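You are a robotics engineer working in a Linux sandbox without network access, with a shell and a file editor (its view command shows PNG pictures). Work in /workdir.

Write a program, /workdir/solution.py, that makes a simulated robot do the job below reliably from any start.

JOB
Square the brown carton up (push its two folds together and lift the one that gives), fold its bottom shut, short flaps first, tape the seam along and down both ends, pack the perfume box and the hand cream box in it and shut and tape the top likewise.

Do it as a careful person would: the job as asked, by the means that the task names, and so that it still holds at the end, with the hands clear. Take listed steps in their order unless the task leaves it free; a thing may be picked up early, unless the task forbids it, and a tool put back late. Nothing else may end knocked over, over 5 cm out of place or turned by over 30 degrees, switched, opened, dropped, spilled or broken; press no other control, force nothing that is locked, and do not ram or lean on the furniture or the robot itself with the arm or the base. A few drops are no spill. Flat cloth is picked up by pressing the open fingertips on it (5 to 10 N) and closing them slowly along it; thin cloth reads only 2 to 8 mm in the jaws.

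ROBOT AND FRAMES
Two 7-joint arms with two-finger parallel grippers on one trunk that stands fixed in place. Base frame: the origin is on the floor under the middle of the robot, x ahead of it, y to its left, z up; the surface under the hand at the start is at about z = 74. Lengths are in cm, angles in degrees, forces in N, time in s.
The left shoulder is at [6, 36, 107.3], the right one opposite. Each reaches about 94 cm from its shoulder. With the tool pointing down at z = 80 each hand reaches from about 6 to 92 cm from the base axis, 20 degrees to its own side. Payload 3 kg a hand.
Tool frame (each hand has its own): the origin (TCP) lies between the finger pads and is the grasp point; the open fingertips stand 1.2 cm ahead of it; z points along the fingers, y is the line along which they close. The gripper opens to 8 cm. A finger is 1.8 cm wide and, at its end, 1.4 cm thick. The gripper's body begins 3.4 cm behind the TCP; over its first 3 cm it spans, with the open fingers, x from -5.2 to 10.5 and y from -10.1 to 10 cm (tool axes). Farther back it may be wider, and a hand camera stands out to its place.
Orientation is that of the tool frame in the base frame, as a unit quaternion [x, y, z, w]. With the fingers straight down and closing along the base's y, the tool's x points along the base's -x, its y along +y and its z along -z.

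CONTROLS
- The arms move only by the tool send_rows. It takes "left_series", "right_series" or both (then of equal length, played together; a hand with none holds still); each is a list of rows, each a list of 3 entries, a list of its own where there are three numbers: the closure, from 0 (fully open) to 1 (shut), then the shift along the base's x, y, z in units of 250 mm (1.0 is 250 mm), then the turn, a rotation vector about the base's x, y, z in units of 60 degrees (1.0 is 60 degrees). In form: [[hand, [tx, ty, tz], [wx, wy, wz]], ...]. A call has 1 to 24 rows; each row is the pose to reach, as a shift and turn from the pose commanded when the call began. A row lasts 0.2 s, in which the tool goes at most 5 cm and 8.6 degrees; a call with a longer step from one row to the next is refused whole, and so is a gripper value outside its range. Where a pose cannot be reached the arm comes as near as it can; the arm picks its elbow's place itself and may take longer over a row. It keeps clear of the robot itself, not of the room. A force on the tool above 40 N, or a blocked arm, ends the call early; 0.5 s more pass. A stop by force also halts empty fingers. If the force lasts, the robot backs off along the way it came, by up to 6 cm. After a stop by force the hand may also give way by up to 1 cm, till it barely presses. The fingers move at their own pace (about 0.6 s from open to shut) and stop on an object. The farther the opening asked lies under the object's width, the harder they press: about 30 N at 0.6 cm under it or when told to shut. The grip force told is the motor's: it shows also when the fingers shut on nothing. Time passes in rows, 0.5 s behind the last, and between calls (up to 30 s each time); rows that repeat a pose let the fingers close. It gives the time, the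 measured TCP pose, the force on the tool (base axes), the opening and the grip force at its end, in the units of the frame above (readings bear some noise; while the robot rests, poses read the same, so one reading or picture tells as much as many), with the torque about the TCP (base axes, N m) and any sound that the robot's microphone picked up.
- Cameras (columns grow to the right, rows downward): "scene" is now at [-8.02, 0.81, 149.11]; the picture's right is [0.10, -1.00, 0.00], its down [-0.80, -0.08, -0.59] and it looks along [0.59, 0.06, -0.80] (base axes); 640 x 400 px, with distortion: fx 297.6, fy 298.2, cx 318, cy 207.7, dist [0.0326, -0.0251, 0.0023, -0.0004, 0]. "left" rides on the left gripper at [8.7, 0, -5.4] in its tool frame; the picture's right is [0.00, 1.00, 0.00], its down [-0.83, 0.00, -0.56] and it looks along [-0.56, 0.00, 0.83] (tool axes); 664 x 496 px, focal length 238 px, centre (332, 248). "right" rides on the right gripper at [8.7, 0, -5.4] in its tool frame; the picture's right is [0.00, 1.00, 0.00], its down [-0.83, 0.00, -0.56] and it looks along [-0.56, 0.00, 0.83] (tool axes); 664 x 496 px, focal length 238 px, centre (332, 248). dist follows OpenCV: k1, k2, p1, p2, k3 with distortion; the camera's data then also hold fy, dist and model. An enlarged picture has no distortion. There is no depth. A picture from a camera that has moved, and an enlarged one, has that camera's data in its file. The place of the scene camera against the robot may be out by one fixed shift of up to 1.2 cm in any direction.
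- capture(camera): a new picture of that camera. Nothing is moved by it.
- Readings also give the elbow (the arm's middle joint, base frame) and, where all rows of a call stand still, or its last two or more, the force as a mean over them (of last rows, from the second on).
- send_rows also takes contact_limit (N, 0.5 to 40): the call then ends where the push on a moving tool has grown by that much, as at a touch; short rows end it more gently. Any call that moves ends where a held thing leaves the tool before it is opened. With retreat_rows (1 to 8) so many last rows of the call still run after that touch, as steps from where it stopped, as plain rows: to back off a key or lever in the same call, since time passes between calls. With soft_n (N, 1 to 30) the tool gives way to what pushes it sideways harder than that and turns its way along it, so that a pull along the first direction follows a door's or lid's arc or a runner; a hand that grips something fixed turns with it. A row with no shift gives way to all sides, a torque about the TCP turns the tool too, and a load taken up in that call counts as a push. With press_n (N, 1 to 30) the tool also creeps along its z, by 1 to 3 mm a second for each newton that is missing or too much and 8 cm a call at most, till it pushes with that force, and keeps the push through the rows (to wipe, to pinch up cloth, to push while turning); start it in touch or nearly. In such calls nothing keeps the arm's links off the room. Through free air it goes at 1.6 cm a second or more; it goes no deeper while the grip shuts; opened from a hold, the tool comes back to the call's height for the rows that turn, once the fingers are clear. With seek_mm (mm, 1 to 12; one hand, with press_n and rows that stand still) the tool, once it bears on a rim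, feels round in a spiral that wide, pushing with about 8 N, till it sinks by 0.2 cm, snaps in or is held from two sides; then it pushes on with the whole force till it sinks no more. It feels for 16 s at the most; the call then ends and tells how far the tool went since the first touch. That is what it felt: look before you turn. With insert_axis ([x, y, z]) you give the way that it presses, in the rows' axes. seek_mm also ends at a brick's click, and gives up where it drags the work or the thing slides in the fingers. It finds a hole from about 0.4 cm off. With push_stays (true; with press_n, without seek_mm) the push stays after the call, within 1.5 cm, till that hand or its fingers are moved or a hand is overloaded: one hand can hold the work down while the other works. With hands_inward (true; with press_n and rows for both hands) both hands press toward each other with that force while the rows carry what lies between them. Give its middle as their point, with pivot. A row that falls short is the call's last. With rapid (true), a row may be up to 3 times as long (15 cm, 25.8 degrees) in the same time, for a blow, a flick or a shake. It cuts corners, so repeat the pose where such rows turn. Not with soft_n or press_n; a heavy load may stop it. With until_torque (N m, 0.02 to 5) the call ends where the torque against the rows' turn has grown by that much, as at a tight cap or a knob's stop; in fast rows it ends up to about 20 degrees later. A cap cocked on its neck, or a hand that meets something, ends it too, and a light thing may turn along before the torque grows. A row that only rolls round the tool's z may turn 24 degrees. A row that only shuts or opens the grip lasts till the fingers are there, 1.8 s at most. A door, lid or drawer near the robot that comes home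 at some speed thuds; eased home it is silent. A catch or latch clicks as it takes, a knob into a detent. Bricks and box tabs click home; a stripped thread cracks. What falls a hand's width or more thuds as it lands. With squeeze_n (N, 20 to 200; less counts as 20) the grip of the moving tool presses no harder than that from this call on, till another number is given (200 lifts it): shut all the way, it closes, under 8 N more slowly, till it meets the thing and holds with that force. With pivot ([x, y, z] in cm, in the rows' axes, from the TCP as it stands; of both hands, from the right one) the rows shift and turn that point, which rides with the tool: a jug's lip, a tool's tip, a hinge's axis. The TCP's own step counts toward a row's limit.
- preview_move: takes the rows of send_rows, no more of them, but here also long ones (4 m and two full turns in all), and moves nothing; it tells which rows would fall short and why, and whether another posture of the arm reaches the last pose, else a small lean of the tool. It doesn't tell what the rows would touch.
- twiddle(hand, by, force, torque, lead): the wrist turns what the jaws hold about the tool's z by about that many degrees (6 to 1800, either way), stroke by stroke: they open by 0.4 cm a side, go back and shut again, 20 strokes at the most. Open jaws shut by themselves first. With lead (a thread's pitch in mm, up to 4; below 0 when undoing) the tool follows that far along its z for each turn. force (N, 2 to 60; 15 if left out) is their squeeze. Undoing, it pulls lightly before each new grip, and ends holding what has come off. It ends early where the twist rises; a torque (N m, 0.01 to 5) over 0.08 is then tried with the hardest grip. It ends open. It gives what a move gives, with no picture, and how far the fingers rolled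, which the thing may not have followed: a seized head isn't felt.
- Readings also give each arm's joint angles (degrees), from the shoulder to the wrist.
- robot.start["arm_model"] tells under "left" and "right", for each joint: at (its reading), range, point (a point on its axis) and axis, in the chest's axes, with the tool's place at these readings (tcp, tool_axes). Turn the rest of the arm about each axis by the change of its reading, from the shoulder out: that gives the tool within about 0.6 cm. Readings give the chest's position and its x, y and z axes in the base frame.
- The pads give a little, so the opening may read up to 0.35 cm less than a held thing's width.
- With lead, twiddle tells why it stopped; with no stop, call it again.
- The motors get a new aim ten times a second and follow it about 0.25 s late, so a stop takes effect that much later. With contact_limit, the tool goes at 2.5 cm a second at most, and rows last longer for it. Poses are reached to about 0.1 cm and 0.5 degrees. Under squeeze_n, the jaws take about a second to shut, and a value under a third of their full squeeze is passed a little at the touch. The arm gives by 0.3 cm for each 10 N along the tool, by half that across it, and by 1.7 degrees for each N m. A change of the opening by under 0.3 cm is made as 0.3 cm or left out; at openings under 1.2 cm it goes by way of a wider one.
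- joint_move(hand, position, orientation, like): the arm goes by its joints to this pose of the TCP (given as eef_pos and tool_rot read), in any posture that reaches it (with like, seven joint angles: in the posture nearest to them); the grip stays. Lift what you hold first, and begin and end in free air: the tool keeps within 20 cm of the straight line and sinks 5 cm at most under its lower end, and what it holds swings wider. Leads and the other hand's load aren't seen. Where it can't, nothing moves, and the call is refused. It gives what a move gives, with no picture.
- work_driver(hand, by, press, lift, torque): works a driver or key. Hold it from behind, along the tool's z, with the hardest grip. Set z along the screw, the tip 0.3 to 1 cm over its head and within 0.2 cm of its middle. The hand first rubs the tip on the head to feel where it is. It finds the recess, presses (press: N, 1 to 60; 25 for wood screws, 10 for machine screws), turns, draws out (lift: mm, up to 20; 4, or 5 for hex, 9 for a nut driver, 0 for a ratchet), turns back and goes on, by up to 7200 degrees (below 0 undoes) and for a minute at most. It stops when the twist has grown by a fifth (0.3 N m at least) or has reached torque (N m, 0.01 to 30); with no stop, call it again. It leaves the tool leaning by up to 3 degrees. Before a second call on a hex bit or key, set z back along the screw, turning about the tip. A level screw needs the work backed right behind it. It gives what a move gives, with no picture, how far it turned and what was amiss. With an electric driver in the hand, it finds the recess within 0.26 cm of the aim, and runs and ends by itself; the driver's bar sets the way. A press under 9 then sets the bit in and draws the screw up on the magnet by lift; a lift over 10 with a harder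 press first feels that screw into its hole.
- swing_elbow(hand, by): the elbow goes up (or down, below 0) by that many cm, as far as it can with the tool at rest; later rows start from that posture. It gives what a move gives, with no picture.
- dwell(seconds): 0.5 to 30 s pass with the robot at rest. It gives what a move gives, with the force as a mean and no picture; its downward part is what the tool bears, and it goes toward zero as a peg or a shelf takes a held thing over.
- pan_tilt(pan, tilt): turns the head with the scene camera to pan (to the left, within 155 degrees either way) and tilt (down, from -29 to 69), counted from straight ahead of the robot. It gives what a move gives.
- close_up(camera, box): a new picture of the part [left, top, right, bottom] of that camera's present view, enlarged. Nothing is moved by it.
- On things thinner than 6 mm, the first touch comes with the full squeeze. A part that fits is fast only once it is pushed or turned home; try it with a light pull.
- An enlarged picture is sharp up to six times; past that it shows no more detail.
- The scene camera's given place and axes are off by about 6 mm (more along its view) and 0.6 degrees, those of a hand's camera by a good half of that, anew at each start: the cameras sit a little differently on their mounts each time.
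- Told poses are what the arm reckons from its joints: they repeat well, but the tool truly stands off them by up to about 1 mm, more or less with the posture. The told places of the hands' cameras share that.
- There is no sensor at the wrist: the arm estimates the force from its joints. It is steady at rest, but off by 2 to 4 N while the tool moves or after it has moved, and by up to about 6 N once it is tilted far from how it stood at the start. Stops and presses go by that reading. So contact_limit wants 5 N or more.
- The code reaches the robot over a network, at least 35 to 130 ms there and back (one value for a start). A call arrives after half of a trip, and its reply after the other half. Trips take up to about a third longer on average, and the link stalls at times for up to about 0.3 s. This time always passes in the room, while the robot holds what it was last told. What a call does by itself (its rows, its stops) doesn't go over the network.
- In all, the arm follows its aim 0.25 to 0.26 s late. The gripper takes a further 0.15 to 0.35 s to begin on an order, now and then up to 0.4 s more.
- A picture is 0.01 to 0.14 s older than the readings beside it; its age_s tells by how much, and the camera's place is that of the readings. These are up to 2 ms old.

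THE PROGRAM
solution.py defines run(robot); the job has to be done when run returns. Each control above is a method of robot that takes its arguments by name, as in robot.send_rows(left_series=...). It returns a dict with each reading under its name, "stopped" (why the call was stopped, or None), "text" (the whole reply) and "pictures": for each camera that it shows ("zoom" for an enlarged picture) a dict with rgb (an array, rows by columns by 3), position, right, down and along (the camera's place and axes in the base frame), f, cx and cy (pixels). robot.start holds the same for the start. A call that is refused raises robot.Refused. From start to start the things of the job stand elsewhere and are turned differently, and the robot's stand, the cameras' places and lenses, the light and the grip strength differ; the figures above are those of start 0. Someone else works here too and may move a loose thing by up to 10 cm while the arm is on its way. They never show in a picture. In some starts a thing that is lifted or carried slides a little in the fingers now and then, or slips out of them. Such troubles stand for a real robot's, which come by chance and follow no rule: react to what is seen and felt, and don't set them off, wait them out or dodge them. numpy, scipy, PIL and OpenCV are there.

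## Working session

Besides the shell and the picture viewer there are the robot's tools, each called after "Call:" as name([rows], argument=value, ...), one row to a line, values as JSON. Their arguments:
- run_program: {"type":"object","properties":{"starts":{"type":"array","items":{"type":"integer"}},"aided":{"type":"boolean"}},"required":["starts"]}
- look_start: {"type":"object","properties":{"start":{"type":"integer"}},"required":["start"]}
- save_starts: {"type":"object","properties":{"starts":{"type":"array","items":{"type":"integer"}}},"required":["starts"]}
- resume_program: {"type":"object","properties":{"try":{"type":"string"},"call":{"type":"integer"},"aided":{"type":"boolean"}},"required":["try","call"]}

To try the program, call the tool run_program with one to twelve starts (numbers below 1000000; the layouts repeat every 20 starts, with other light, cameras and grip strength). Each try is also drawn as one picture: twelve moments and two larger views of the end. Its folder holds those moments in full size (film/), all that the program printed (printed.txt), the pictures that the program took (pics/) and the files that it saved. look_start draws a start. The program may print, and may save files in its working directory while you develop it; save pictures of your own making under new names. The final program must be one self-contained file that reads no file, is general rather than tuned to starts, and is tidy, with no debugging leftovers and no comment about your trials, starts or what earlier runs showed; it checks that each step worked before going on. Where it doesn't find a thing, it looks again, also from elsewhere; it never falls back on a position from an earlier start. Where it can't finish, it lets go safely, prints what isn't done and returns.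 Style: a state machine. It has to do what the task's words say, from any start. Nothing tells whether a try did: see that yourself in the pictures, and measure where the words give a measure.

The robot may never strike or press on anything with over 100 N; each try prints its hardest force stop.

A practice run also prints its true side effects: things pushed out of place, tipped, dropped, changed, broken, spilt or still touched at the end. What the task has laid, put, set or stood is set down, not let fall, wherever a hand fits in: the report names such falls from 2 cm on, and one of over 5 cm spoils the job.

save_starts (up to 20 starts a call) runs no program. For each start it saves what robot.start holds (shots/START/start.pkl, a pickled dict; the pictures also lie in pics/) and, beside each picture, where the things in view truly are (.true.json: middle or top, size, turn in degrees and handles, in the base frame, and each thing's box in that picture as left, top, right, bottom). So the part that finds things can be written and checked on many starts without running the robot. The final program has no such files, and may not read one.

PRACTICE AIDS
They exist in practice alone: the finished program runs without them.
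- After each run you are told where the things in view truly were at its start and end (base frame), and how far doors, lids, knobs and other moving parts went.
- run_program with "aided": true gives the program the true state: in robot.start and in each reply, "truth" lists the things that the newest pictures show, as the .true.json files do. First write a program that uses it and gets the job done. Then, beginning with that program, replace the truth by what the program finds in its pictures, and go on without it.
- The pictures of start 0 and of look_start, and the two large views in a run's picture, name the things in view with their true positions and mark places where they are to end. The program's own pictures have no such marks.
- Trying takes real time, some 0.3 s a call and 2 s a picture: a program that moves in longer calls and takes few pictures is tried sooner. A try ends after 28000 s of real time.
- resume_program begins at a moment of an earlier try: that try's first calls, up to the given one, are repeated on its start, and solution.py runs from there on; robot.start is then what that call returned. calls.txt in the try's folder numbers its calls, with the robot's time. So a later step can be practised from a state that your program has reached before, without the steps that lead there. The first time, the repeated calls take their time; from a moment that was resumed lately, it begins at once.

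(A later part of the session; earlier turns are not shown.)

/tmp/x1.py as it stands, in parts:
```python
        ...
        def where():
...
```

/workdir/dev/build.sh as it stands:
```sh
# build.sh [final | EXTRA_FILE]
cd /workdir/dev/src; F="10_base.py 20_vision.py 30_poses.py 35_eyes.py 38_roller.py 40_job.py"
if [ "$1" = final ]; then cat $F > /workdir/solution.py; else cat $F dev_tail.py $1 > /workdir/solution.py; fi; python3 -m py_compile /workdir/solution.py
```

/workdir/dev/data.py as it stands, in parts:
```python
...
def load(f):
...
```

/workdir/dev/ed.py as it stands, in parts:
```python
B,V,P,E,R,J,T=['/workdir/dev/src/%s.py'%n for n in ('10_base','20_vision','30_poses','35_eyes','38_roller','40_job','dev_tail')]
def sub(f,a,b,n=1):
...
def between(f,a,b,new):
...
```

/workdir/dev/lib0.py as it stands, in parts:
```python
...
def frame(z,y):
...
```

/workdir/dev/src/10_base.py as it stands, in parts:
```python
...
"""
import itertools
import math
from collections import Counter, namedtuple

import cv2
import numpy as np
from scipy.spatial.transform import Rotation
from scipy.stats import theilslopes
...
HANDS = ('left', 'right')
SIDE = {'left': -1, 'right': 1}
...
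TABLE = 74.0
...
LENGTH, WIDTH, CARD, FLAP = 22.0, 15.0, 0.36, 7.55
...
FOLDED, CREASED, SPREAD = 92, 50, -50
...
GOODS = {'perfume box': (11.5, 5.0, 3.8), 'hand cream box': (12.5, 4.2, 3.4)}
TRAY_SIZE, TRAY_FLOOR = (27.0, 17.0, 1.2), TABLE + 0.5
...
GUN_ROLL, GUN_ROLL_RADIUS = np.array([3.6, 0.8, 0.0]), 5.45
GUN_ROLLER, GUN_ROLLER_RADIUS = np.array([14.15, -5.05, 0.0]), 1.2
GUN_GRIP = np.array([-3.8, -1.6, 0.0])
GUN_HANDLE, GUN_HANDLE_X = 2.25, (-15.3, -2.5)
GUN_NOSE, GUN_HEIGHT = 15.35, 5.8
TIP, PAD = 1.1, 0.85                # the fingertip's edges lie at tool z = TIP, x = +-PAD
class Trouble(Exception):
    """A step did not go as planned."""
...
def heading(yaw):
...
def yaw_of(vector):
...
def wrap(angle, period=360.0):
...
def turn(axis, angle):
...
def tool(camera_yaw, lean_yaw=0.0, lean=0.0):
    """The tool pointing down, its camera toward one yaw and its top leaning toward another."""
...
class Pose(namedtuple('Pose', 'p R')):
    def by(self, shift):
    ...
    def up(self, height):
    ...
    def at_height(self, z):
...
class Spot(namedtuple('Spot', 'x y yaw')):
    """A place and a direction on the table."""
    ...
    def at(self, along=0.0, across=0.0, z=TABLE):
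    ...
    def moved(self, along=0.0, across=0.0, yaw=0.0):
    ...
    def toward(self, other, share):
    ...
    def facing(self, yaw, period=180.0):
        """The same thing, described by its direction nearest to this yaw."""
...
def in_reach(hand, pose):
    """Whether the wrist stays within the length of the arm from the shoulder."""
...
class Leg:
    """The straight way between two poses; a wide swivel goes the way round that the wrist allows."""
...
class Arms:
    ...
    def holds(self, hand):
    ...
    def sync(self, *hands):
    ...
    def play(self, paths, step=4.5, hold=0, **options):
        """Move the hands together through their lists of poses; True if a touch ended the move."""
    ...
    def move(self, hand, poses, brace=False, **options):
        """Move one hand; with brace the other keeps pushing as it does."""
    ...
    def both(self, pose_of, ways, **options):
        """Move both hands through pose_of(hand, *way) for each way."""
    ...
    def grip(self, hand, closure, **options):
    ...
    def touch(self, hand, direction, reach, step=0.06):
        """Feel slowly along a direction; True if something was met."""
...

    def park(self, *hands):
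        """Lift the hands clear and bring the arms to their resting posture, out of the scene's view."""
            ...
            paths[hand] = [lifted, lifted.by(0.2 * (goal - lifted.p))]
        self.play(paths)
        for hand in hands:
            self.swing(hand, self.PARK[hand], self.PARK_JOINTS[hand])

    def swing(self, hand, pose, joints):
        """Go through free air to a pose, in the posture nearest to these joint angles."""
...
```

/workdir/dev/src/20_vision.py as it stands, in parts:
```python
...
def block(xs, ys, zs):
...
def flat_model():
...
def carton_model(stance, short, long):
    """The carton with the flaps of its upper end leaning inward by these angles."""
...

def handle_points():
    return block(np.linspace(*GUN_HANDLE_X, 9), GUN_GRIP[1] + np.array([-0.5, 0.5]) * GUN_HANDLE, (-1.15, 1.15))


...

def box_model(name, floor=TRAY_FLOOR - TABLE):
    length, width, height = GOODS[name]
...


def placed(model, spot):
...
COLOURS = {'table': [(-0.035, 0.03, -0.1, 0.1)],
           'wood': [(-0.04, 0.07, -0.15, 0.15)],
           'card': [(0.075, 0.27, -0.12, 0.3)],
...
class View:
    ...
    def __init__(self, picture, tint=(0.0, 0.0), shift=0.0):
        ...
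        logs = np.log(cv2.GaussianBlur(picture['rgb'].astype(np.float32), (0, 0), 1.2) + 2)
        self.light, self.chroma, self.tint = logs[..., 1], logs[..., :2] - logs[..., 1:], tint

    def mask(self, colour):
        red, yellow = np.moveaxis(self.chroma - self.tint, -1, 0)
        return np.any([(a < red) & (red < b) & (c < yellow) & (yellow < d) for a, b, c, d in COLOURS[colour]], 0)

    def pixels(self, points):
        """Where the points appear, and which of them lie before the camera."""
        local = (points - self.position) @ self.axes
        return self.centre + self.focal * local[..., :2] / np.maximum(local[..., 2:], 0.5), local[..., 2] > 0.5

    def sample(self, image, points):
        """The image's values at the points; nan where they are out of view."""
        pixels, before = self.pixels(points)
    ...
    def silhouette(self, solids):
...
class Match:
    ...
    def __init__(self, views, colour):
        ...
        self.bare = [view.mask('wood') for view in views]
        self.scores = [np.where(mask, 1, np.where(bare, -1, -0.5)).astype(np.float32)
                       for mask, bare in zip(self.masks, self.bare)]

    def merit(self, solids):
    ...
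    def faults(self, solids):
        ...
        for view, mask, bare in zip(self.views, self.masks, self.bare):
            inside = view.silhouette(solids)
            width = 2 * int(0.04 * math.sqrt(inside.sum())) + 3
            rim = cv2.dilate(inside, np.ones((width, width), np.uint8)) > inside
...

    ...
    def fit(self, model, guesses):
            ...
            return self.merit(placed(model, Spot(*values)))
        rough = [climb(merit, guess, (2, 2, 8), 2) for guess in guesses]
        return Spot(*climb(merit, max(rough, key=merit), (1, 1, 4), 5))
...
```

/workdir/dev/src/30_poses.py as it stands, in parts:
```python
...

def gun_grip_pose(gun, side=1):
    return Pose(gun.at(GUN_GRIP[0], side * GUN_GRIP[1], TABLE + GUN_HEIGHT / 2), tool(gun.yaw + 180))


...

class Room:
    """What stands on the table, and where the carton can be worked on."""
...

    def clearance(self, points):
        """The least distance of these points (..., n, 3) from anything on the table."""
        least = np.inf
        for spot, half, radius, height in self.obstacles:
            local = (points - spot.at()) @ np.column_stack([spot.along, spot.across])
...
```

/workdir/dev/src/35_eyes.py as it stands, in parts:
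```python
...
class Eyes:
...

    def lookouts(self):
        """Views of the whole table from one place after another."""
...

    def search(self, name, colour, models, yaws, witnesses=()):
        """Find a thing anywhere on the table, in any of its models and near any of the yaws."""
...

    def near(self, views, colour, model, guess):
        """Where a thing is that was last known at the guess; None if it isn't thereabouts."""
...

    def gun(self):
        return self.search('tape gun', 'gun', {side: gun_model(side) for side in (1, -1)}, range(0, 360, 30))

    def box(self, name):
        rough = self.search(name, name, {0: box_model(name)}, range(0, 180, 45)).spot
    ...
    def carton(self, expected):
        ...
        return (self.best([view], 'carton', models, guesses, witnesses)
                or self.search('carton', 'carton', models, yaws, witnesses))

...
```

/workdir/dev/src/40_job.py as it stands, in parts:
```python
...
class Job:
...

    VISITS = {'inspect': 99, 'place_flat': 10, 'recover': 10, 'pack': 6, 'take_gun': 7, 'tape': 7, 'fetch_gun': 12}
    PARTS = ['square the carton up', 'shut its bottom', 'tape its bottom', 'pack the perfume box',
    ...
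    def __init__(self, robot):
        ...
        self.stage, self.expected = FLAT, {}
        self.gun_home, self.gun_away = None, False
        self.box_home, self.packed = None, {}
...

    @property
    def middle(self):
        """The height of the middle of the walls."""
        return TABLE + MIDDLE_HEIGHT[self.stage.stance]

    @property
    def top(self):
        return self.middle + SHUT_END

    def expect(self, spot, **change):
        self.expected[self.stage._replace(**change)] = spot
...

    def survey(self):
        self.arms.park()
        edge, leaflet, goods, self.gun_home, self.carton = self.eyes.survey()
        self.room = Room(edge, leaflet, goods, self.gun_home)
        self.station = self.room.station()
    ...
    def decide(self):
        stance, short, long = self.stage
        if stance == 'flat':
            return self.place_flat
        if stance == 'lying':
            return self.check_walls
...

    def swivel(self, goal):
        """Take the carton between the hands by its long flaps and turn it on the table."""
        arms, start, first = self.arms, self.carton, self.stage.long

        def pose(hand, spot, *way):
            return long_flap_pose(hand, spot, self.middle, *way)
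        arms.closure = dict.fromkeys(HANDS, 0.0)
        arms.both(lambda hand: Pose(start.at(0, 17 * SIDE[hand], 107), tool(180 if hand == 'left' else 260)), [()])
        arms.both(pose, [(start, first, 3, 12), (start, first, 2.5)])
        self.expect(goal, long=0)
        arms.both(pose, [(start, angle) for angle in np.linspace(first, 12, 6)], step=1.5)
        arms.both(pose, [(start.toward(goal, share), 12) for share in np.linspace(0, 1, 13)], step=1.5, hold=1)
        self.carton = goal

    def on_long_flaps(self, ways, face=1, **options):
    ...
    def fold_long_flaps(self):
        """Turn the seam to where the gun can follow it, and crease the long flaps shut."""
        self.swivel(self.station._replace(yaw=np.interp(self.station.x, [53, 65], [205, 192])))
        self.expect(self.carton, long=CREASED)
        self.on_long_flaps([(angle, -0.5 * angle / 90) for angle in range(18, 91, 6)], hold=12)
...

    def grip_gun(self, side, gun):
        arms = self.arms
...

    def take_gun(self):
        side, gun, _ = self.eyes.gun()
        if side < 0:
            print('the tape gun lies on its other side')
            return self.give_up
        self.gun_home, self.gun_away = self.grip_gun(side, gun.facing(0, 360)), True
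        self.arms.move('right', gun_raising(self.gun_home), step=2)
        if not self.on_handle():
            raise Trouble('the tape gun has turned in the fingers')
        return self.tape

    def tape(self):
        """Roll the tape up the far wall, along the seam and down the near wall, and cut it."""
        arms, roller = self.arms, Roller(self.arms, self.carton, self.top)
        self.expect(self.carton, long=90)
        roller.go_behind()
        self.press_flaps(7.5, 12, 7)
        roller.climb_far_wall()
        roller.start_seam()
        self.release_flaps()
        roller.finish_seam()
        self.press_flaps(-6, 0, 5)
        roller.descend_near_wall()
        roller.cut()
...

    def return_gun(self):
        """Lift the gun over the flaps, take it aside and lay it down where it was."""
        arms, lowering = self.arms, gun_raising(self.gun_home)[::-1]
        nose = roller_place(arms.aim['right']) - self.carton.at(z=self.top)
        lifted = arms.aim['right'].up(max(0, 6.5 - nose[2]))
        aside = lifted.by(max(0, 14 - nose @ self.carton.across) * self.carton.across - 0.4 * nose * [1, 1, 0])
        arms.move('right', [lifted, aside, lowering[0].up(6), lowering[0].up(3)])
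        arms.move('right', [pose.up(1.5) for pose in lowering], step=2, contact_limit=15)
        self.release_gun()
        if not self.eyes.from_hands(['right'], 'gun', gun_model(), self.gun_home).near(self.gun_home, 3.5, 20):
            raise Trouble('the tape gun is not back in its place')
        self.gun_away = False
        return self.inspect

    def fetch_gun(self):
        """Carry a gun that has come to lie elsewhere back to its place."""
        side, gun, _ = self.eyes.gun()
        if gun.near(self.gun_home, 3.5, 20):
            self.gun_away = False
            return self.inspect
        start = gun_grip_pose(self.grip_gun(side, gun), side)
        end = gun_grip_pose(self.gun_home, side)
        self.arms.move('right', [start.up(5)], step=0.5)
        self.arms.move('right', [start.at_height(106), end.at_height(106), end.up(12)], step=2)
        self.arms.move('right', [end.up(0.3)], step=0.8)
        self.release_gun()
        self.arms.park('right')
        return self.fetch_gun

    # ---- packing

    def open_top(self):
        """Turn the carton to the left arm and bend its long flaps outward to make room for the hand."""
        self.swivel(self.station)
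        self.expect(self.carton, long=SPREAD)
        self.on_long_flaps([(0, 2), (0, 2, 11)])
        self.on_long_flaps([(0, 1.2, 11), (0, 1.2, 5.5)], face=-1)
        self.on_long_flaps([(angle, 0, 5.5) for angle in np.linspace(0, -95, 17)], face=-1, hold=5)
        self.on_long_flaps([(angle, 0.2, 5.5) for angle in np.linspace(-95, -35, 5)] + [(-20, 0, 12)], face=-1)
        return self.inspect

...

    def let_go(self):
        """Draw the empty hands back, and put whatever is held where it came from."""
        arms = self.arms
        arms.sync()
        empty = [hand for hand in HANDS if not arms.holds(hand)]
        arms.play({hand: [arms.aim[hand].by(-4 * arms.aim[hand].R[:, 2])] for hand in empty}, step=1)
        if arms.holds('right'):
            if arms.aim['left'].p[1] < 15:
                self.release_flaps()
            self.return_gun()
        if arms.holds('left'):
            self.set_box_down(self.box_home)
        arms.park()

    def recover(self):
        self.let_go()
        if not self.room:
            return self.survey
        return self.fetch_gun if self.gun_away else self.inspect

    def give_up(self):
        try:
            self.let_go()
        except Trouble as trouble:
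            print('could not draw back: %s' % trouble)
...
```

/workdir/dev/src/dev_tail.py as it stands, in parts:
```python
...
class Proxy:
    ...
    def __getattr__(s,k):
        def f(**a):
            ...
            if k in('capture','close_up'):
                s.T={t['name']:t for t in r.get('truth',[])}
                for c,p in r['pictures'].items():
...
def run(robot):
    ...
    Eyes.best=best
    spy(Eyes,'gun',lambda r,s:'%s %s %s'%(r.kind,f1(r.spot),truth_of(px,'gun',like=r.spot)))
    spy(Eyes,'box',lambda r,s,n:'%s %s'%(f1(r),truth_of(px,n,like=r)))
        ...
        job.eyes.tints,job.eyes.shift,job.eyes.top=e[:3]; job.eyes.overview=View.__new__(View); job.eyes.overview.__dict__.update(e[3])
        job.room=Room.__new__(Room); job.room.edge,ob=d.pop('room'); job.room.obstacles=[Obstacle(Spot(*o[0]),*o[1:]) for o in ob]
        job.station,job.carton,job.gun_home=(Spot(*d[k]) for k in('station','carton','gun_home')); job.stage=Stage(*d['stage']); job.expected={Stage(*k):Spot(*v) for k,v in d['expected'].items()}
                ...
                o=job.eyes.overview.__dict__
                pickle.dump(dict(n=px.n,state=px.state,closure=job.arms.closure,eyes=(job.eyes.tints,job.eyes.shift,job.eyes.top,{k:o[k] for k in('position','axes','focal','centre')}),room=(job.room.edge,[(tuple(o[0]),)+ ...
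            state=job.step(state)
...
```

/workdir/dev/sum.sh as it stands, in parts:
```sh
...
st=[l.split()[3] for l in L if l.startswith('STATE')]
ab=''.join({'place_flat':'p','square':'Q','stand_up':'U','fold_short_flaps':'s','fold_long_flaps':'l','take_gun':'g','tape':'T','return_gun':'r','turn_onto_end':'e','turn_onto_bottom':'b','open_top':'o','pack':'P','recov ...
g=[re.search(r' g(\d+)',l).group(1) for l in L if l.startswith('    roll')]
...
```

```bash
cd /workdir; cp -r dev/src dev/src_074; cat dev/ed.py
python3 - <<'E'
exec(open('dev/ed.py').read())
# ---- vision
between(V,'def handle_points():','def box_model(','''def cylinder(centre, radius, half_height):
    return np.array([centre + heading(a) * radius + Z * z for a in range(0, 360, 15) for z in (-half_height, half_height)])


def gun_model(roll=0):
    """The tape gun on the table, rolled about its length; on edge it rests on the end of its handle."""
    solids = [cylinder(GUN_ROLL, GUN_ROLL_RADIUS, 2.4), cylinder(GUN_ROLLER, GUN_ROLLER_RADIUS, 2.0),
              block(np.linspace(*GUN_HANDLE_X, 9), GUN_GRIP[1] + np.array([-0.5, 0.5]) * GUN_HANDLE, (-1.15, 1.15))]
    R = turn(Y, -np.interp(roll, [-180, -90, 0, 90, 180], [0, 19.5, 0, 6.9, 0])) @ turn(X, roll)
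    foot = (np.vstack(solids) @ R[2]).min() - (GUN_HEIGHT / 2 - 2.4) * abs(R[2, 2])
    return [points @ R.T - Z * foot for points in solids]


''')
sub(V,'''        self.light, self.chroma, self.tint = logs[..., 1], logs[..., :2] - logs[..., 1:], tint

    def mask(self, colour):
        red, yellow = np.moveaxis(self.chroma - self.tint, -1, 0)
        return np.any([(a < red) & (red < b) & (c < yellow) & (yellow < d) for a, b, c, d in COLOURS[colour]], 0)
''','''        self.light, self.chroma, self.tint = logs[..., 1], logs[..., :2] - logs[..., 1:], tint
        self.hidden = np.zeros(self.light.shape, bool)

    def mask(self, colour):
        red, yellow = np.moveaxis(self.chroma - self.tint, -1, 0)
        ranges = [(a < red) & (red < b) & (c < yellow) & (yellow < d) for a, b, c, d in COLOURS[colour]]
        return np.any(ranges, 0) & ~self.hidden

    def without(self, carton):
        """Leave the carton's solids out of account: they hide things, and their tape looks like the roll."""
        self.hidden = (cv2.dilate(self.silhouette(carton), np.ones((7, 7), np.uint8)) > 0) & self.mask('carton')
        return self
''')
sub(V,'''        self.scores = [np.where(mask, 1, np.where(bare, -1, -0.5)).astype(np.float32)
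                       for mask, bare in zip(self.masks, self.bare)]
''','''        self.scores = [np.select([mask, bare, view.hidden], [1, -1, 0], -0.5).astype(np.float32)
                       for view, mask, bare in zip(views, self.masks, self.bare)]
''')
sub(V,'''            inside = view.silhouette(solids)
            width''','''            inside = view.silhouette(solids) & ~view.hidden
            width''')
sub(V,'''        rough = [climb(merit, guess, (2, 2, 8), 2) for guess in guesses]''','''        rough = [climb(merit, guess, (2, 2, 8), 2) for guess in sorted(guesses, key=merit)[-6:]]''')
# ---- eyes
between(E,'    def lookouts(self):','    def survey(self):','''    def lookouts(self, carton):
        """Views of the whole table: from all cameras together, from each alone, and with the head turned."""
        views = [self.take(camera).without(carton) for camera in ('scene',) + HANDS]
        yield views
        yield from ([view] for view in views)
        pan, tilt = self.head
        for aside in (-30, 30):
            self.robot.pan_tilt(pan=pan + aside, tilt=tilt)
            view = self.take('scene').without(carton)
            self.robot.pan_tilt(pan=pan, tilt=tilt)
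            yield [view]

''')
between(E,'    def search(self','    def near(self','''    def search(self, name, colour, models, yaws, carton=()):
        """Find a thing anywhere on the table, in any of its models and near any of the yaws."""
        for views in self.lookouts(carton):
            guesses = {kind: [Spot(*PLAN[patch].mean(0)[:2], yaw) for view in views
                              for patch in patches(view, colour, np.vstack(model)[:, 2].mean(), self.top) for yaw in yaws]
                       for kind, model in models.items()}
            sight = self.best(views, colour, models, guesses)
            if sight:
                return sight
        raise Trouble('the %s is nowhere to be seen' % name)

''')
between(E,'    def gun(self):','    def box(self','''    def gun(self, carton=()):
        """How far the tape gun is rolled over, and its spot."""
        models = {roll: gun_model(roll) for roll in range(-135, 181, 45)}
        return self.search('tape gun', 'gun', models, range(0, 360, 15), carton)

''')
sub(E,"or self.search('carton', 'carton', models, yaws, witnesses))","or self.search('carton', 'carton', models, yaws))")
E
cat > dev/gun_test.py <<'E'
import sys; exec(open('/workdir/dev/v.py').read().split("exec(open('/workdir/dev/src_aided")[0])
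class Fake:
    start={'head pan, tilt':(0,0)}
def eyes_of(rd):
    e=Eyes(Fake()); fs=sorted(glob.glob(rd+'/*survey*.pkl'))
    for c,k in(('scene','zoom'),('left','left'),('right','right')):
        v=View(load([f for f in fs if f.endswith(k+'.pkl')][0])['pic']); e.tints[c]=commonest_tint(v)
        if c=='scene': v.tint=e.tints[c]; e.overview=v
    e.top=table_top(e.overview)[1]; return e,fs
if __name__=='__main__':
  for rd in sorted(glob.glob('/workdir/runs/07[04]_start*')):
    e,fs=eyes_of(rd); D={c:load([f for f in fs if f.endswith(k+'.pkl')][0]) for c,k in(('scene','zoom'),('left','left'),('right','right'))}
    e.take=lambda c,points=None:View(D[c]['pic'],e.tints[c]); T=D['scene']['truth']; t0=time.time()
    s=e.gun(); t=T['red tape gun']; o='%s gun %s d %s %.0f %.1fs'%(rd[-11:],s.kind,np.round(s.spot.at()[:2]-t['centre'][:2],1),wrap(s.spot.yaw-t['yaw']),time.time()-t0)
    for n in GOODS:
        s=e.search(n,n,{0:box_model(n)},range(0,180,45)); o+=' | %s %.0f'%(np.round(s.spot.at()[:2]-T[n]['centre'][:2],1),wrap(s.spot.yaw-T[n]['yaw'],180))
    s=e.search('carton','card',{0:flat_model()},range(0,180,30)); o+=' | flat %s'%np.round(s.spot,1)
    for f in glob.glob(rd+'/*take_gun_right.pkl')[:2]:
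        d=load(f); t=d['truth']['red tape gun']; g=Spot(*t['centre'][:2],t['yaw']); s=e.near([View(d['pic'],e.tints['right'])],'gun',gun_model(),g.moved(.7,-.5,2)); dd=s.at()-g.at(); o+=' | hand %.2f %.2f %.1f'%(dd@g.along,dd@g.across,s.yaw-g.yaw)
    print(o)
E
python3 dev/gun_test.py; grep -h "from_hands gun" runs/074_start{4,7,8,11}/log.txt | cut -c1-120; grep -h "  survey" runs/074*/log.txt | sed 's/.*flat/flat/' | cut -c1-30
```

```text
B,V,P,E,R,J,T=['/workdir/dev/src/%s.py'%n for n in ('10_base','20_vision','30_poses','35_eyes','38_roller','40_job','dev_tail')]
def sub(f,a,b,n=1):
    s=open(f).read(); assert a in s,(f,a); open(f,'w').write(s.replace(a,b,n))
def between(f,a,b,new):
    s=open(f).read(); i=s.index(a); j=s.index(b,i); open(f,'w').write(s[:i]+new+s[j:])
/070_start0 gun 0 d [ 0.4 -0.4] 0 5.9s | [ 0.  -0.3] 0 | [-0.1 -0.4] -0 | flat [ 49.5 -22.3 117.5] | hand 0.12 -0.05 0.8 | hand 0.10 -0.11 0.2
/070_start2 gun 0 d [ 0.3 -0.1] 1 5.4s | [ 0.2 -0.1] -3 | [0.3 0.4] -1 | flat [ 64.6 -23.  101.5] | hand 0.33 0.00 1.5 | hand 0.31 -0.05 1.2
/070_start3 gun 0 d [0.4 0.3] 1 6.3s | [ 0.1 -0.2] -0 | [-0.2 -0.1] 4 | flat [ 45.1 -16.6  90.2] | hand 0.14 0.38 0.8 | hand 0.14 0.31 1.0
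/070_start4 gun 0 d [-0. -0.] 1 6.0s | [0.  0.3] 3 | [-0.1  0.4] 2 | flat [64.  -5.2 43.5] | hand 0.29 -0.03 1.0 | hand 0.05 -0.11 0.5
/070_start5 gun 0 d [ 0.7 -0.4] 1 6.4s | [-0.1  0.4] 0 | [0.3 0.4] 2 | flat [ 58.2 -16.7 125.5] | hand 0.54 -0.22 1.2 | hand 0.70 -0.30 1.0
/070_start6 gun 0 d [ 0.5 -0.7] 0 6.2s | [-0.2 -0.3] 0 | [-0.2 -0.2] -1 | flat [ 44.2 -16.6  74. ] | hand 0.38 -0.39 0.5 | hand 0.20 -0.53 0.2
074_start10 gun 0 d [-0.2 -0.2] 1 6.1s | [-0.1  0. ] -0 | [-0.2  0.1] 1 | flat [ 58.9 -18.6 104. ] | hand 0.03 -0.09 0.8 | hand 0.01 -0.03 0.5
074_start11 gun 0 d [ 0.2 -0.1] 1 5.6s | [-0.1  0.4] 1 | [-0.1  0.3] 0 | flat [ 66.6 -16.2 110.5] | hand 0.42 -0.01 0.5 | hand 0.55 0.18 1.0
/074_start4 gun 0 d [-0.1  0. ] 1 6.3s | [0.  0.3] 3 | [0.  0.2] 4 | flat [64.2 -5.  42.8] | hand 0.43 -0.08 0.0 | hand 0.35 -0.02 1.0
/074_start7 gun 0 d [-0.5  0.7] 2 6.3s | [-0.3  0.8] 1 | [-0.7  0.7] 4 | flat [63.6 -5.  92.2] | hand 0.14 0.38 1.0 | hand 0.08 0.31 0.8
/074_start8 gun 0 d [0.3 0.4] 1 5.8s | [0. 0.] 2 | [ 0.2 -0. ] 0 | flat [49.1 -9.9 62. ] | hand -0.17 0.25 0.8 | hand -0.05 0.25 0.2
/074_start9 gun 0 d [ 0.4 -0.6] 1 5.8s | [ 0.4 -0.5] -1 | [ 0.4 -0.5] 0 | flat [ 58.  -11.2 155. ] | hand 0.39 -0.24 0.5 | hand 0.44 -0.17 0.8
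    from_hands gun [61.1 -45.3 -2.8] guess [61.1 -45.3 -4.5] err(al 0.40 ac -0.01 yaw 1.2) (0.1s)
    from_hands gun [61.2 -45.5 -3.5] guess [61.1 -45.3 -2.8] err(al 0.14 ac -0.21 yaw -0.5) (0.1s)
    from_hands gun [61.5 -45.4 -3.0] guess [61.6 -45.3 -3.8] err(al 0.41 ac -0.10 yaw 0.0) (0.1s)
    from_hands gun [61.8 -45.5 -3.8] guess [61.5 -45.4 -3.0] err(al 0.13 ac -0.18 yaw 0.2) (0.1s)
    from_hands gun [62.7 -41.6 0.8] guess [63.1 -42.1 0.8] err(al 0.12 ac 0.33 yaw 0.8) (0.1s)
    from_hands gun [63.1 -41.2 0.5] guess [62.7 -41.6 0.8] err(al -0.11 ac 0.30 yaw 0.5) (0.1s)
    from_hands gun [63.3 -41.1 1.0] guess [63.7 -41.5 0.2] err(al 0.09 ac 0.36 yaw 1.0) (0.2s)
    from_hands gun [63.7 -40.8 0.8] guess [63.3 -41.1 1.0] err(al -0.14 ac 0.34 yaw 0.8) (0.1s)
    from_hands gun [49.8 -47.1 0.8] guess [49.4 -46.9 0.2] err(al -0.15 ac 0.24 yaw 0.8) (0.1s)
    from_hands gun [50.2 -46.8 0.2] guess [49.8 -47.1 0.8] err(al -0.05 ac 0.25 yaw 0.2) (0.1s)
    from_hands gun [50.2 -46.7 0.2] guess [50.0 -46.6 -0.5] err(al -0.05 ac 0.26 yaw 0.2) (0.1s)
    from_hands gun [50.9 -46.4 -0.5] guess [50.2 -46.7 0.2] err(al 0.03 ac 0.27 yaw 0.5) (0.2s)
    from_hands gun [60.9 -48.3 -22.2] guess [61.1 -48.9 -22.5] err(al 0.57 ac 0.14 yaw 0.8) (0.1s)
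    from_hands gun [61.4 -48.2 -22.5] guess [60.9 -48.3 -22.2] err(al 0.72 ac 0.05 yaw 0.5) (0.1s)
    from_hands gun [61.1 -48.2 -22.5] guess [61.3 -48.8 -23.8] err(al 0.48 ac -0.01 yaw 0.5) (0.1s)
    from_hands gun [61.8 -48.3 -22.5] guess [61.1 -48.2 -22.5] err(al 0.68 ac 0.11 yaw 0.5) (0.1s)
flat [59.0 -18.5 -76.5] shift 
flat [66.7 -16.3 291.0] shift 
flat [64.2 -5.2 43.0] shift [1
flat [63.6 -5.2 272.2] shift [
flat [49.0 -10.1 241.8] shift 
flat [57.8 -11.3 -25.2] shift 
```

```bash
cd /workdir; python3 - <<'E'
exec(open('dev/ed.py').read())
sub(B,'import itertools\nimport math\nfrom collections import Counter, namedtuple\n','import itertools\nimport math\nfrom collections import Counter, namedtuple\nfrom contextlib import suppress\n')
sub(B,'from scipy.spatial.transform','from scipy.ndimage import minimum_filter\nfrom scipy.spatial.transform')
sub(B,'''    def park(self, *hands):''','''    def ease(self, hand, poses):
        """Go slowly through poses near things, where nothing should be met."""
        if self.move(hand, poses, step=0.5, hold=1, contact_limit=12):
            raise Trouble('the %s hand met something on its way' % hand)

    def park(self, *hands):''')
sub(P,'''def gun_grip_pose(gun, side=1):
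    return Pose(gun.at(GUN_GRIP[0], side * GUN_GRIP[1], TABLE + GUN_HEIGHT / 2), tool(gun.yaw + 180))
''','''def sliding_pose(spot, point, camera, lean):
    """Fingertips on a point of a thing; the point and the camera's yaw are given in the thing's frame."""
    R = tool(spot.yaw + camera, spot.yaw + camera, lean)
    return Pose(spot.at(*point[:2], TABLE + point[2] + PAD * abs(R[2, 0])) - R[:, 2] * TIP, R)


def gun_grip_pose(gun):
    return Pose(gun.at(*GUN_GRIP[:2], TABLE + GUN_HEIGHT / 2), tool(gun.yaw + 180))
''')
between(P,'class Room:','    def clearance(','''def furnish(leaflet, goods, gun):
    """The obstacles on the table, by name. The tray lies under the middle of the goods."""
    first, second = goods.values()
    tray = Spot((first.x + second.x) / 2, (first.y + second.y) / 2, yaw_of(first.at() - second.at()))
    things = {name: [Obstacle(goods[name], np.array(size[:2]) / 2, 0, TRAY_FLOOR - TABLE + size[2])]
              for name, size in GOODS.items()}
    things['tray'] = [Obstacle(tray, np.array(TRAY_SIZE[:2]) / 2, 0, TRAY_SIZE[2] + 1.5)]
    things['leaflet'] = [Obstacle(leaflet.moved(8), (8, 21), 0, 26)] if leaflet else []
    things['gun'] = [Obstacle(gun.moved(*GUN_ROLL[:2]), (0, 0), GUN_ROLL_RADIUS, GUN_HEIGHT),
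                     Obstacle(gun.moved(10.5, -3, -29), (4, 0), 2.2, GUN_HEIGHT),
                     Obstacle(gun.moved(-8.9, GUN_GRIP[1]), (6.4, 0), 1.2, 4.2)]
    return things


class Room(namedtuple('Room', 'edge things')):
    """The table's near edge and what stands on it; tells where there is room to work."""

    def round_carton(self, carton, stage, moved):
        """The room in which the named thing is moved while the carton stands there."""
        *half, height = np.abs(np.vstack(carton_model(*stage))).max(0)
        return Room(self.edge, {**self.things, moved: [], 'carton': [Obstacle(carton, half, 0, height)]})

''')
sub(P,'in self.obstacles:','in itertools.chain(*self.things.values()):')
s=open(P).read()
s+='''
    def route(self, model, start, goal):
        """Spots through which a thing can be slid round the others, found by a wave that spreads from the goal."""
        points, steps = np.vstack([solid[::5] for solid in model]), np.array([3, 3, 15])
        cells = np.stack(np.meshgrid(*(np.arange(-n, n + 1) for n in (15, 21, 16)), indexing='ij'), -1)
        goal = goal.facing(start.yaw, 360)
        spots = cells * steps + goal
        turned = np.array([points @ turn(Z, yaw).T for yaw in spots[0, 0, :, 2]])
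        room = self.clearance(turned + (spots * [1, 1, 0] + Z * TABLE)[..., None, :])
        room = np.minimum(room, spots[..., 0] - self.edge - 8)
        toll = 1 + 0.1 * np.linalg.norm(cells, axis=-1) + 3 * np.maximum(3 - room, 0) ** 2
        cost = np.where(cells.any(-1), np.inf, 0)
        for _ in range(50):
            cost = np.minimum(cost, toll + minimum_filter(cost, 3))
        route, cell = [start], np.rint((np.array(start) - goal) / steps)
        while cell.any():
            around = np.abs(cells - cell).max(-1) <= 1
            if not np.isfinite(cost[around]).any():
                raise Trouble('there is no way back across the table')
            cell = cells[around][cost[around].argmin()]
            route.append(Spot(*(cell * steps + goal)))
        return route if len(route) > 1 else [start, goal]

    def stroke(self, hand, route, point):
        """The poses of the hand that can follow a point of a thing farthest along its route."""
        def merit(poses):
            rooms = [min(self.clearance(points_of([pose])), 3) for pose in poses]
            return len(poses), sum(rooms) / (len(poses) or 1) - 4 * abs(poses[0].R[2, 0] if poses else 0)

        def follow(camera, lean):
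            poses = []
            for spot in route:
                pose = sliding_pose(spot, point, camera - route[0].yaw, lean)
                if (abs(camera + spot.yaw - route[0].yaw - Leg.MIDDLE_YAW[hand]) > 120 or not in_reach(hand, pose)
                        or self.clearance(points_of([pose])) < 0.5):
                    break
                poses.append(pose)
            return poses
        poses = max((follow(Leg.MIDDLE_YAW[hand] + camera, lean)
                     for camera in range(-120, 121, 15) for lean in (0, 12, -12, 22, -22)), key=merit)
        if len(poses) < 2:
            raise Trouble('the %s hand has no room there' % hand)
        return poses
'''
open(P,'w').write(s)

sub(J,"self.room = Room(edge, leaflet, goods, self.gun_home)","self.room = Room(edge, furnish(leaflet, goods, self.gun_home))")
sub(J,"'tape': 7, 'fetch_gun': 12}","'tape': 7, 'fetch_gun': 20,\n              'set_carton': 8}")
sub(J,'''    def expect(self, spot''','''    @property
    def solids(self):
        return placed(carton_model(*self.stage), self.carton)

    @property
    def taping_spot(self):
        """Where the gun can follow the seam."""
        return self.station._replace(yaw=np.interp(self.station.x, [53, 65], [205, 192]))

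    def expect(self, spot''')
sub(J,'''        stance, short, long = self.stage
        if stance == 'flat':''','''        stance, short, long = self.stage
        if self.gun_away:
            return self.fetch_gun
        if stance == 'flat':''')
sub(J,"self.swivel(self.station._replace(yaw=np.interp(self.station.x, [53, 65], [205, 192])))\n        self.expect(self.carton, long=CREASED)",
      "self.swivel(self.taping_spot)\n        self.expect(self.carton, long=CREASED)")
sub(J,'''    def swivel(self, goal):
        """Take the carton between the hands by its long flaps and turn it on the table."""
        arms, start, first = self.arms, self.carton, self.stage.long

        def pose(hand, spot, *way):
            return long_flap_pose(hand, spot, self.middle, *way)
        arms.closure = dict.fromkeys(HANDS, 0.0)
        arms.both(lambda hand: Pose(start.at(0, 17 * SIDE[hand], 107), tool(180 if hand == 'left' else 260)), [()])
        arms.both(pose, [(start, first, 3, 12), (start, first, 2.5)])
        self.expect(goal, long=0)
        arms.both(pose, [(start, angle) for angle in np.linspace(first, 12, 6)], step=1.5)
        arms.both(pose, [(start.toward(goal, share), 12) for share in np.linspace(0, 1, 13)], step=1.5, hold=1)
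        self.carton = goal
''','''    def swivel(self, goal, ways):
        """Close in on the carton's long sides by these ways, and turn it on the table between the hands."""
        arms, start = self.arms, self.carton
        arms.closure = dict.fromkeys(HANDS, 0.0)
        arms.both(lambda hand: Pose(start.at(0, 17 * SIDE[hand], 107), tool(180 if hand == 'left' else 260)), [()])
        self.on_long_flaps([(ways[0][0], 3, 12), ways[0]])
        self.on_long_flaps(ways[1:], step=1.5)
        arms.both(lambda hand, spot: long_flap_pose(hand, spot, self.middle, *ways[-1]),
                  [(start.toward(goal, share),) for share in np.linspace(0, 1, 13)], step=1.5, hold=1)
        self.carton = goal

    def swivel_by_flaps(self, goal):
        self.expect(goal, long=0)
        self.swivel(goal, [(self.stage.long, 2.5)] + [(angle,) for angle in np.linspace(self.stage.long, 12, 6)])

    def set_carton(self):
        """Bring a carton that was pushed aside back for taping: first along its seam, then across and round."""
        start, goal = self.carton, self.taping_spot
        ahead = (goal.at() - start.at()) @ start.along
        if abs(ahead) < 2.5:
            self.expect(goal)
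            self.swivel(goal, [(0, 2.5, -3.5), (0, 0.05, -3.5)])
            self.on_long_flaps([(0, 2.5, -3.5)], step=1)
            return self.inspect
        hand = 'left' if ahead > 0 else 'right'

        def pose(travel, *way):
            end = start.moved(SIDE[hand] * (LENGTH - WIDTH) / 2 + travel, 0, -90)
            return long_flap_pose(hand, end, self.middle, 0, *way)
        self.arms.closure[hand] = 0.0
        self.arms.move(hand, [pose(0, 3, 12).at_height(107), pose(0, 3, 8)])
        self.expect(start.moved(ahead))
        self.arms.ease(hand, [pose(0, 2.5, -3.5), pose(0, 0, -3.5), pose(ahead, 0, -3.5), pose(ahead, 2.5, -3.5)])
        return self.inspect
''')
sub(J,"self.swivel(self.taping_spot)","self.swivel_by_flaps(self.taping_spot)")
sub(J,"self.swivel(self.station)","self.swivel_by_flaps(self.station)")
between(J,'    def grip_gun(self','    def tape(self):','''    def take_gun(self):
        arms = self.arms
        if not self.carton.near(self.taping_spot, 3.5, 7):
            return self.set_carton
        roll, gun, _ = self.eyes.gun(self.solids)
        if roll or not gun.near(self.gun_home, 3.5, 20):
            return self.fetch_gun
        arms.closure['right'] = 0.2
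        arms.move('right', [gun_grip_pose(gun).up(height) for height in (28, 9)])
        gun = self.eyes.from_hands(['right'], 'gun', gun_model(), gun.facing(0, 360))
        self.gun_away = True
        arms.ease('right', [gun_grip_pose(gun).up(height) for height in (7, 0)])
        arms.grip('right', 1.0, squeeze_n=200)
        if not self.on_handle():
            arms.grip('right', 0.2)
            raise Trouble('the fingers missed the handle of the tape gun')
        arms.move('right', gun_raising(gun), step=2)
        self.gun_posture = arms.reply['right_joint angles']
        if not self.on_handle():
            raise Trouble('the tape gun has turned in the fingers')
        return self.tape

''')
between(J,'    def return_gun(self):','    # ---- packing','''    def return_gun(self):
        """Lift the gun over the flaps, take it aside and lay it down where it was."""
        arms = self.arms
        nose = roller_place(arms.aim['right']) - self.carton.at(z=self.top)
        lifted = arms.aim['right'].up(max(0, 6.5 - nose[2]))
        aside = lifted.by(max(0, 14 - nose @ self.carton.across) * self.carton.across - 0.4 * nose * [1, 1, 0])
        arms.move('right', [lifted, aside])
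        self.lay_gun_down()
        if not self.eyes.from_hands(['right'], 'gun', gun_model(), self.gun_home).near(self.gun_home, 3.5, 20):
            raise Trouble('the tape gun is not back in its place')
        self.gun_away = False
        return self.inspect

    def lay_gun_down(self):
        arms, lowering = self.arms, gun_raising(self.gun_home)[::-1]
        arms.move('right', [lowering[0].up(6), lowering[0].up(3)])
        arms.move('right', [pose.up(1.5) for pose in lowering], step=2, contact_limit=15)
        arms.touch('right', -Z, 2.5, step=0.15)
        arms.grip('right', 0.2)
        arms.move('right', [arms.aim['right'].up(9)])

    def fetch_gun(self):
        """Push a fallen gun over if it stands on edge, and slide it back to its place by its roll."""
        roll, gun, _ = self.eyes.gun(self.solids)
        model, room = gun_model(roll), self.room.round_carton(self.carton, self.stage, 'gun')
        point = np.append(model[0].mean(0)[:2], model[0][:, 2].max())
        self.gun_away = roll != 0 or not gun.near(self.gun_home, 3.5, 20)
        if roll % 180:
            goals = [gun.moved(0, 9 * side) for side in (np.sign(roll), -np.sign(roll))]
            goal = max(goals, key=lambda goal: min(room.clearance(np.vstack(placed(model, goal))), 1))
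            self.slide('right', room.stroke('right', [gun.toward(goal, k / 3) for k in range(4)], point), 1.0)
        elif self.gun_away:
            self.slide('right', room.stroke('right', room.route(model, gun, self.gun_home), point), 0.4)
        return self.inspect if self.gun_away else self.decide()

    def slide(self, hand, poses, closure):
        """Press the fingertips on a thing and lead it through these poses."""
        arms = self.arms
        arms.closure[hand] = closure
        arms.move(hand, [poses[0].at_height(106), poses[0].up(12)])
        arms.ease(hand, [poses[0].up(2)])
        arms.move(hand, [arms.aim[hand]], hold=14, press_n=7)
        sunk = poses[0].p[2] - arms.aim[hand].p[2]
        if sunk > 2:
            raise Trouble('the %s fingers found nothing to press on' % hand)
        arms.move(hand, [pose.up(-sunk) for pose in poses], step=1.2, hold=1, press_n=7)

''')
sub(J,"self.gun_home, self.gun_away = None, False","self.gun_home, self.gun_posture, self.gun_away = None, None, False")
between(J,'    def let_go(self):','    def give_up(self):','''    def let_go(self):
        """Draw the empty hands back, and put whatever is held where it came from."""
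        arms = self.arms
        arms.sync()
        empty = [hand for hand in HANDS if not arms.holds(hand)]
        with suppress(Trouble):
            arms.play({hand: [arms.aim[hand].by(-4 * arms.aim[hand].R[:, 2])] for hand in empty}, step=1)
        if arms.holds('right'):
            with suppress(Trouble):
                if arms.aim['left'].p[1] < 15:
                    self.release_flaps()
                arms.move('right', [arms.aim['right'].at_height(self.top + 26)], step=1.5)
            raised = gun_raising(self.gun_home)[-1].at_height(arms.aim['right'].p[2])
            arms.swing('right', raised, self.gun_posture or arms.reply['right_joint angles'])
            self.lay_gun_down()
        if arms.holds('left'):
            self.set_box_down(self.box_home)
        arms.park()

    def recover(self):
        self.let_go()
        return self.inspect if self.room else self.survey

''')
sub(B,'''        self.play(paths)
        for hand in hands:
            self.swing''','''        with suppress(Trouble):
            self.play(paths)
        for hand in hands:
            if self.aim[hand].p[2] < self.CLEAR_HEIGHT - 8:
                raise Trouble('the %s hand could not be lifted clear' % hand)
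            self.swing''')
# dev tail
sub(T,"job.room=Room.__new__(Room); job.room.edge,ob=d.pop('room'); job.room.obstacles=[Obstacle(Spot(*o[0]),*o[1:]) for o in ob]",
"edge,ob=d.pop('room'); ob=ob if isinstance(ob,dict) else {'tray':ob[:1],'perfume box':ob[1:2],'hand cream box':ob[2:3],'gun':ob[3:6],'leaflet':ob[6:]}; job.room=Room(edge,{k:[Obstacle(Spot(*o[0]),*o[1:]) for o in v] for k,v in ob.items()})")
sub(T,"[(tuple(o[0]),)+tuple(o[1:]) for o in job.room.obstacles]","{k:[(tuple(o[0]),)+tuple(o[1:]) for o in v] for k,v in job.room.things.items()}")
sub(T,"spy(Eyes,'gun',lambda r,s:'%s %s %s'%(r.kind,f1(r.spot),truth_of(px,'gun',like=r.spot)))",
"spy(Eyes,'gun',lambda r,s,*a:'%s %s TRUE %s'%(r.kind,f1(r.spot),(lambda t:t and '%s yaw %s tilt %s h %s'%(t['centre'],t['yaw'],t['tilt'],t['handles']))(px.A.get('red tape gun'))))\n    spy(Room,'route',lambda r,*a:'%d: '%len(r)+' '.join('%.0f,%.0f,%.0f'%tuple(x) for x in r[::3]+r[-1:])); spy(Room,'stroke',lambda r,*a:'%d cam %.0f..%.0f lean %.0f'%(len(r),yaw_of(r[0].R[:,0]),yaw_of(r[-1].R[:,0]),-math.degrees(math.asin(r[0].R[2,0]))))")
sub(T,"s.T={};","s.T={}; s.A={};")
sub(T,"s.T={t['name']:t for t in r.get('truth',[])}","s.T={t['name']:t for t in r.get('truth',[])}; s.A=s.T if k=='close_up' else {**s.A,**s.T}")
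E
sed -i "s/'flip_gun':'V'/'flip_gun':'V','set_carton':'C','fetch_box':'B'/" dev/sum.sh
cat > dev/drop_lab.py <<'E'

import random
LAB_DROPS=globals().get('LAB_DROPS',6)
def prepare(job,state):
    rnd=random.Random(globals().get('SEED',1)); a=job.arms; count=[0]
    job.VISITS=dict.fromkeys(['inspect','recover','take_gun','tape','fetch_gun','set_carton','flip_gun'],200)
    def tape():
        if count[0]>=LAB_DROPS: return None
        count[0]+=1; job.expect(job.carton,long=90); r=Roller(a,job.carton,job.top); ready=r.pose(r.FAR-2.5,2,100); beside=ready.by(11.5*job.carton.across+2.5*job.carton.along)
        start=a.aim['right']; up=start.at_height(ready.p[2]); kind=rnd.choice(globals().get('KINDS',['raise','raise','up','way','way','behind','back','back'])); u=rnd.random()
        if kind=='raise': a.move('right',gun_raising(job.gun_home)[::-1][:1+int(u*10)],step=2)
        if kind=='up': a.move('right',[Leg('right',start,up).pose(u)])
        if kind=='way': a.move('right',[up,Leg('right',up,beside).pose(u)])
        if kind=='behind': a.move('right',[up,beside,Leg('right',beside,ready).pose(u)])
        if kind=='back':
            p=r.pose(16,6.5,100); aside=p.by(14*job.carton.across-6.4*job.carton.along); a.move('right',[up.up(4),aside,Leg('right',p,aside).pose(u)] if u>.5 else [up.up(4),Leg('right',aside,start.up(6)).pose(2*u)])
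        log('DROP',count[0],kind,'%.2f'%u,f1(a.aim['right'].p)); a.grip('right',0.0); raise Trouble('lab drop')
    tape.__name__='tape'; job.tape=tape
    def step(state,old=job.step):
        r=old(state)
        if r==job.recover and 'lab drop' not in LAST[0]:
            FAILS[0]+=1; log('  WHY',LAST[0])
            if FAILS[0]>globals().get('MAXFAIL',4): return None
        return r
    job.step=step
LAST=['']; FAILS=[0]
def print(*a): LAST[0]=' '.join(map(str,a))
E
ls runs/074_start9/*.st runs/074_start4/*take_gun.st runs/074_start8/*take_gun.st runs/074_start11/*take_gun.st | head -40 | tr '\n' ' '
```

```text
runs/074_start11/S221_take_gun.st runs/074_start11/S75_take_gun.st runs/074_start4/S238_take_gun.st runs/074_start4/S93_take_gun.st runs/074_start8/S238_take_gun.st runs/074_start8/S78_take_gun.st runs/074_start9/S110_fetch_gun.st runs/074_start9/S111_inspect.st runs/074_start9/S115_take_gun.st runs/074_start9/S121_tape.st runs/074_start9/S13_place_flat.st runs/074_start9/S152_return_gun.st runs/074_start9/S153_recover.st runs/074_start9/S157_fetch_gun.st runs/074_start9/S159_recover.st runs/074_start9/S163_fetch_gun.st runs/074_start9/S165_recover.st runs/074_start9/S169_fetch_gun.st runs/074_start9/S171_recover.st runs/074_start9/S175_fetch_gun.st runs/074_start9/S177_recover.st runs/074_start9/S181_fetch_gun.st runs/074_start9/S183_recover.st runs/074_start9/S187_fetch_gun.st runs/074_start9/S189_recover.st runs/074_start9/S193_fetch_gun.st runs/074_start9/S195_recover.st runs/074_start9/S199_fetch_gun.st runs/074_start9/S201_recover.st runs/074_start9/S205_fetch_gun.st runs/074_start9/S207_give_up.st runs/074_start9/S207_recover.st runs/074_start9/S211_report.st runs/074_start9/S22_place_flat.st runs/074_start9/S31_place_flat.st runs/074_start9/S31_square.st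 runs/074_start9/S46_inspect.st runs/074_start9/S52_check_walls.st runs/074_start9/S52_stand_up.st runs/074_start9/S64_fold_short_flaps.st 
```

```bash
cd /workdir; cat > dev/mk.sh <<'E'
#!/bin/bash
# mk.sh RUN_start STATEFILE LAB "python settings"
{ echo "RESUME='/workdir/runs/$1/$2.st'"; echo "$4"; [ -n "$3" ] && cat /workdir/dev/$3.py; } > /workdir/dev/x.py; bash /workdir/dev/build.sh /workdir/dev/x.py
E
bash dev/mk.sh 074_start4 S93_take_gun drop_lab "LAB_DROPS=6; SEED=1"
```

```text
(no output)
```

Call:
resume_program(try="074_start4", call=93, aided=true)

```text
start 4: the program crashed; ended at 195 s after 0 calls; force stops 0; side effects: none; picture: runs/075_start4/film.png
truly, at the start (base frame, cm): brown carton middle [58.4, -10.5, 74.2], turned 43.0 degrees; perfume box middle [55.7, 18.7, 76.4], turned -45.0 degrees; brown carton inside top [61.3, -13.6, 81.8], turned 43.0 degrees; hand cream box middle [63.8, 27.5, 76.2], turned -40.0 degrees; brown carton left bottom flap middle [61.4, -18.9, 74.8], turned to 0.0 degrees (shut 90.0, open 0.0); brown carton left wall middle [55.8, -12.9, 74.8], turned to 2.0 degrees (shut 90.0, open 0.0); brown carton front bottom flap middle [64.3, -16.8, 74.2], turned to 0.0 degrees (shut 90.0, open 0.0); wooden tray middle [59.8, 23.1, 74.6], turned 47.0 degrees; red tape gun middle [60.7, -45.3, 76.9], turned -4.0 degrees; brown carton left top flap middle [50.2, -6.8, 74.8], turned to 0.0 degrees (shut 90.0, open 0.0); brown carton front top flap middle [52.5, -4.2, 74.2], turned to 0.0 degrees (shut 90.0, open 0.0); brown carton back top flap middle [63.5, 6.0, 75.1], turned to 0.0 degrees (shut 90.0, open 0.0); brown carton back bottom flap middle [75.3, -6.7, 75.1], turned to 0.0 degrees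 (shut 90.0, open 0.0); brown carton back wall middle [69.4, -0.3, 75.1], turned to 178.0 degrees (shut 90.0, open 0.0)
truly, at the end (base frame, cm): brown carton middle [49.7, -6.2, 86.4], turned -155.0 degrees; perfume box middle [55.7, 18.7, 76.4], turned -45.0 degrees; hand cream box middle [63.8, 27.5, 76.2], turned -40.0 degrees; brown carton back bottom flap middle [54.9, -17.5, 93.7], turned to 50.3 degrees (shut 90.0, open 0.0); brown carton right bottom flap middle [46.2, -16.3, 90.6], turned to 93.7 degrees (shut 90.0, open 0.0); brown carton right wall middle [42.8, -17.9, 86.4], turned to 89.8 degrees (shut 90.0, open 0.0); brown carton back wall middle [56.1, -20.2, 86.4], turned to 90.2 degrees (shut 90.0, open 0.0); red tape gun middle [60.7, -45.3, 76.9], turned -4.0 degrees; brown carton front bottom flap middle [51.0, -8.9, 93.7], turned to 50.2 degrees (shut 90.0, open 0.0); wooden tray middle [59.8, 23.1, 74.6], turned 47.0 degrees; brown carton right top flap middle [42.8, -17.9, 78.2], turned to -0.0 degrees (shut 90.0, open 0.0); brown carton back top flap middle [56.1, -20.1, 77.8], turned to 0.8 degrees (shut 90.0, open 0.0); brown carton left bottom flap middle [59.6, -10.1, 90.6], turned to 93.0 degrees (shut 90.0, open 0.0)
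truly, parts that move: brown carton left bottom flap turns from 90 (shut) to 0 (open) degrees: 0 at the start, 0 to 155.2 on the way, 93 at the end; brown carton left wall turns from 90 (shut) to 0 (open) degrees: 2 at the start, 2 to 134.1 on the way, 89.8 at the end; brown carton front bottom flap turns from 90 (shut) to 0 (open) degrees: 0 at the start, -0.1 to 90.5 on the way, 50.2 at the end; brown carton left top flap turns from 90 (shut) to 0 (open) degrees: 0 at the start, 0 to 0 on the way, 0 at the end; brown carton front top flap turns from 90 (shut) to 0 (open) degrees: 0 at the start, 0 to 0.4 on the way, 0.4 at the end; brown carton back top flap turns from 90 (shut) to 0 (open) degrees: 0 at the start, 0 to 0.9 on the way, 0.8 at the end; brown carton back bottom flap turns from 90 (shut) to 0 (open) degrees: 0 at the start, 0 to 90.5 on the way, 50.3 at the end; brown carton back wall turns from 90 (shut) to 0 (open) degrees: 178 at the start, 45.9 to 178 on the way, 90.2 at the end
Traceback (most recent call last):
  File "solution.py", line 1609, in run
    px.state=state.__name__; log('STATE #%d t=%.0f'%(px.n,px.last['time']),px.state,'elbows %.0f %.0f'%tuple(px.ext)); px.ext=[0,0]
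                             ~~~^^^^^^^^^^^^^^^^^^^^^^^^^^^^^^^^^^^^^^^^^^^^^^^^^^^^^^^^^^^^^^^^^^^^^^^^^^^^^^^^^^^^^
  File "solution.py", line 1536, in log
    def log(*a): print(*a,file=LOG)
                 ~~~~~^^^^^^^^^^^^^
TypeError: print() got an unexpected keyword argument 'file'

During handling of the above exception, another exception occurred:

Traceback (most recent call last):
  File "solution.py", line 1618, in run
    log(traceback.format_exc()); print('CRASH in',px.state,repr(e)[:300])
    ~~~^^^^^^^^^^^^^^^^^^^^^^^^
  File "solution.py", line 1536, in log
    def log(*a): print(*a,file=LOG)
                 ~~~~~^^^^^^^^^^^^^
TypeError: print() got an unexpected keyword argument 'file'
```

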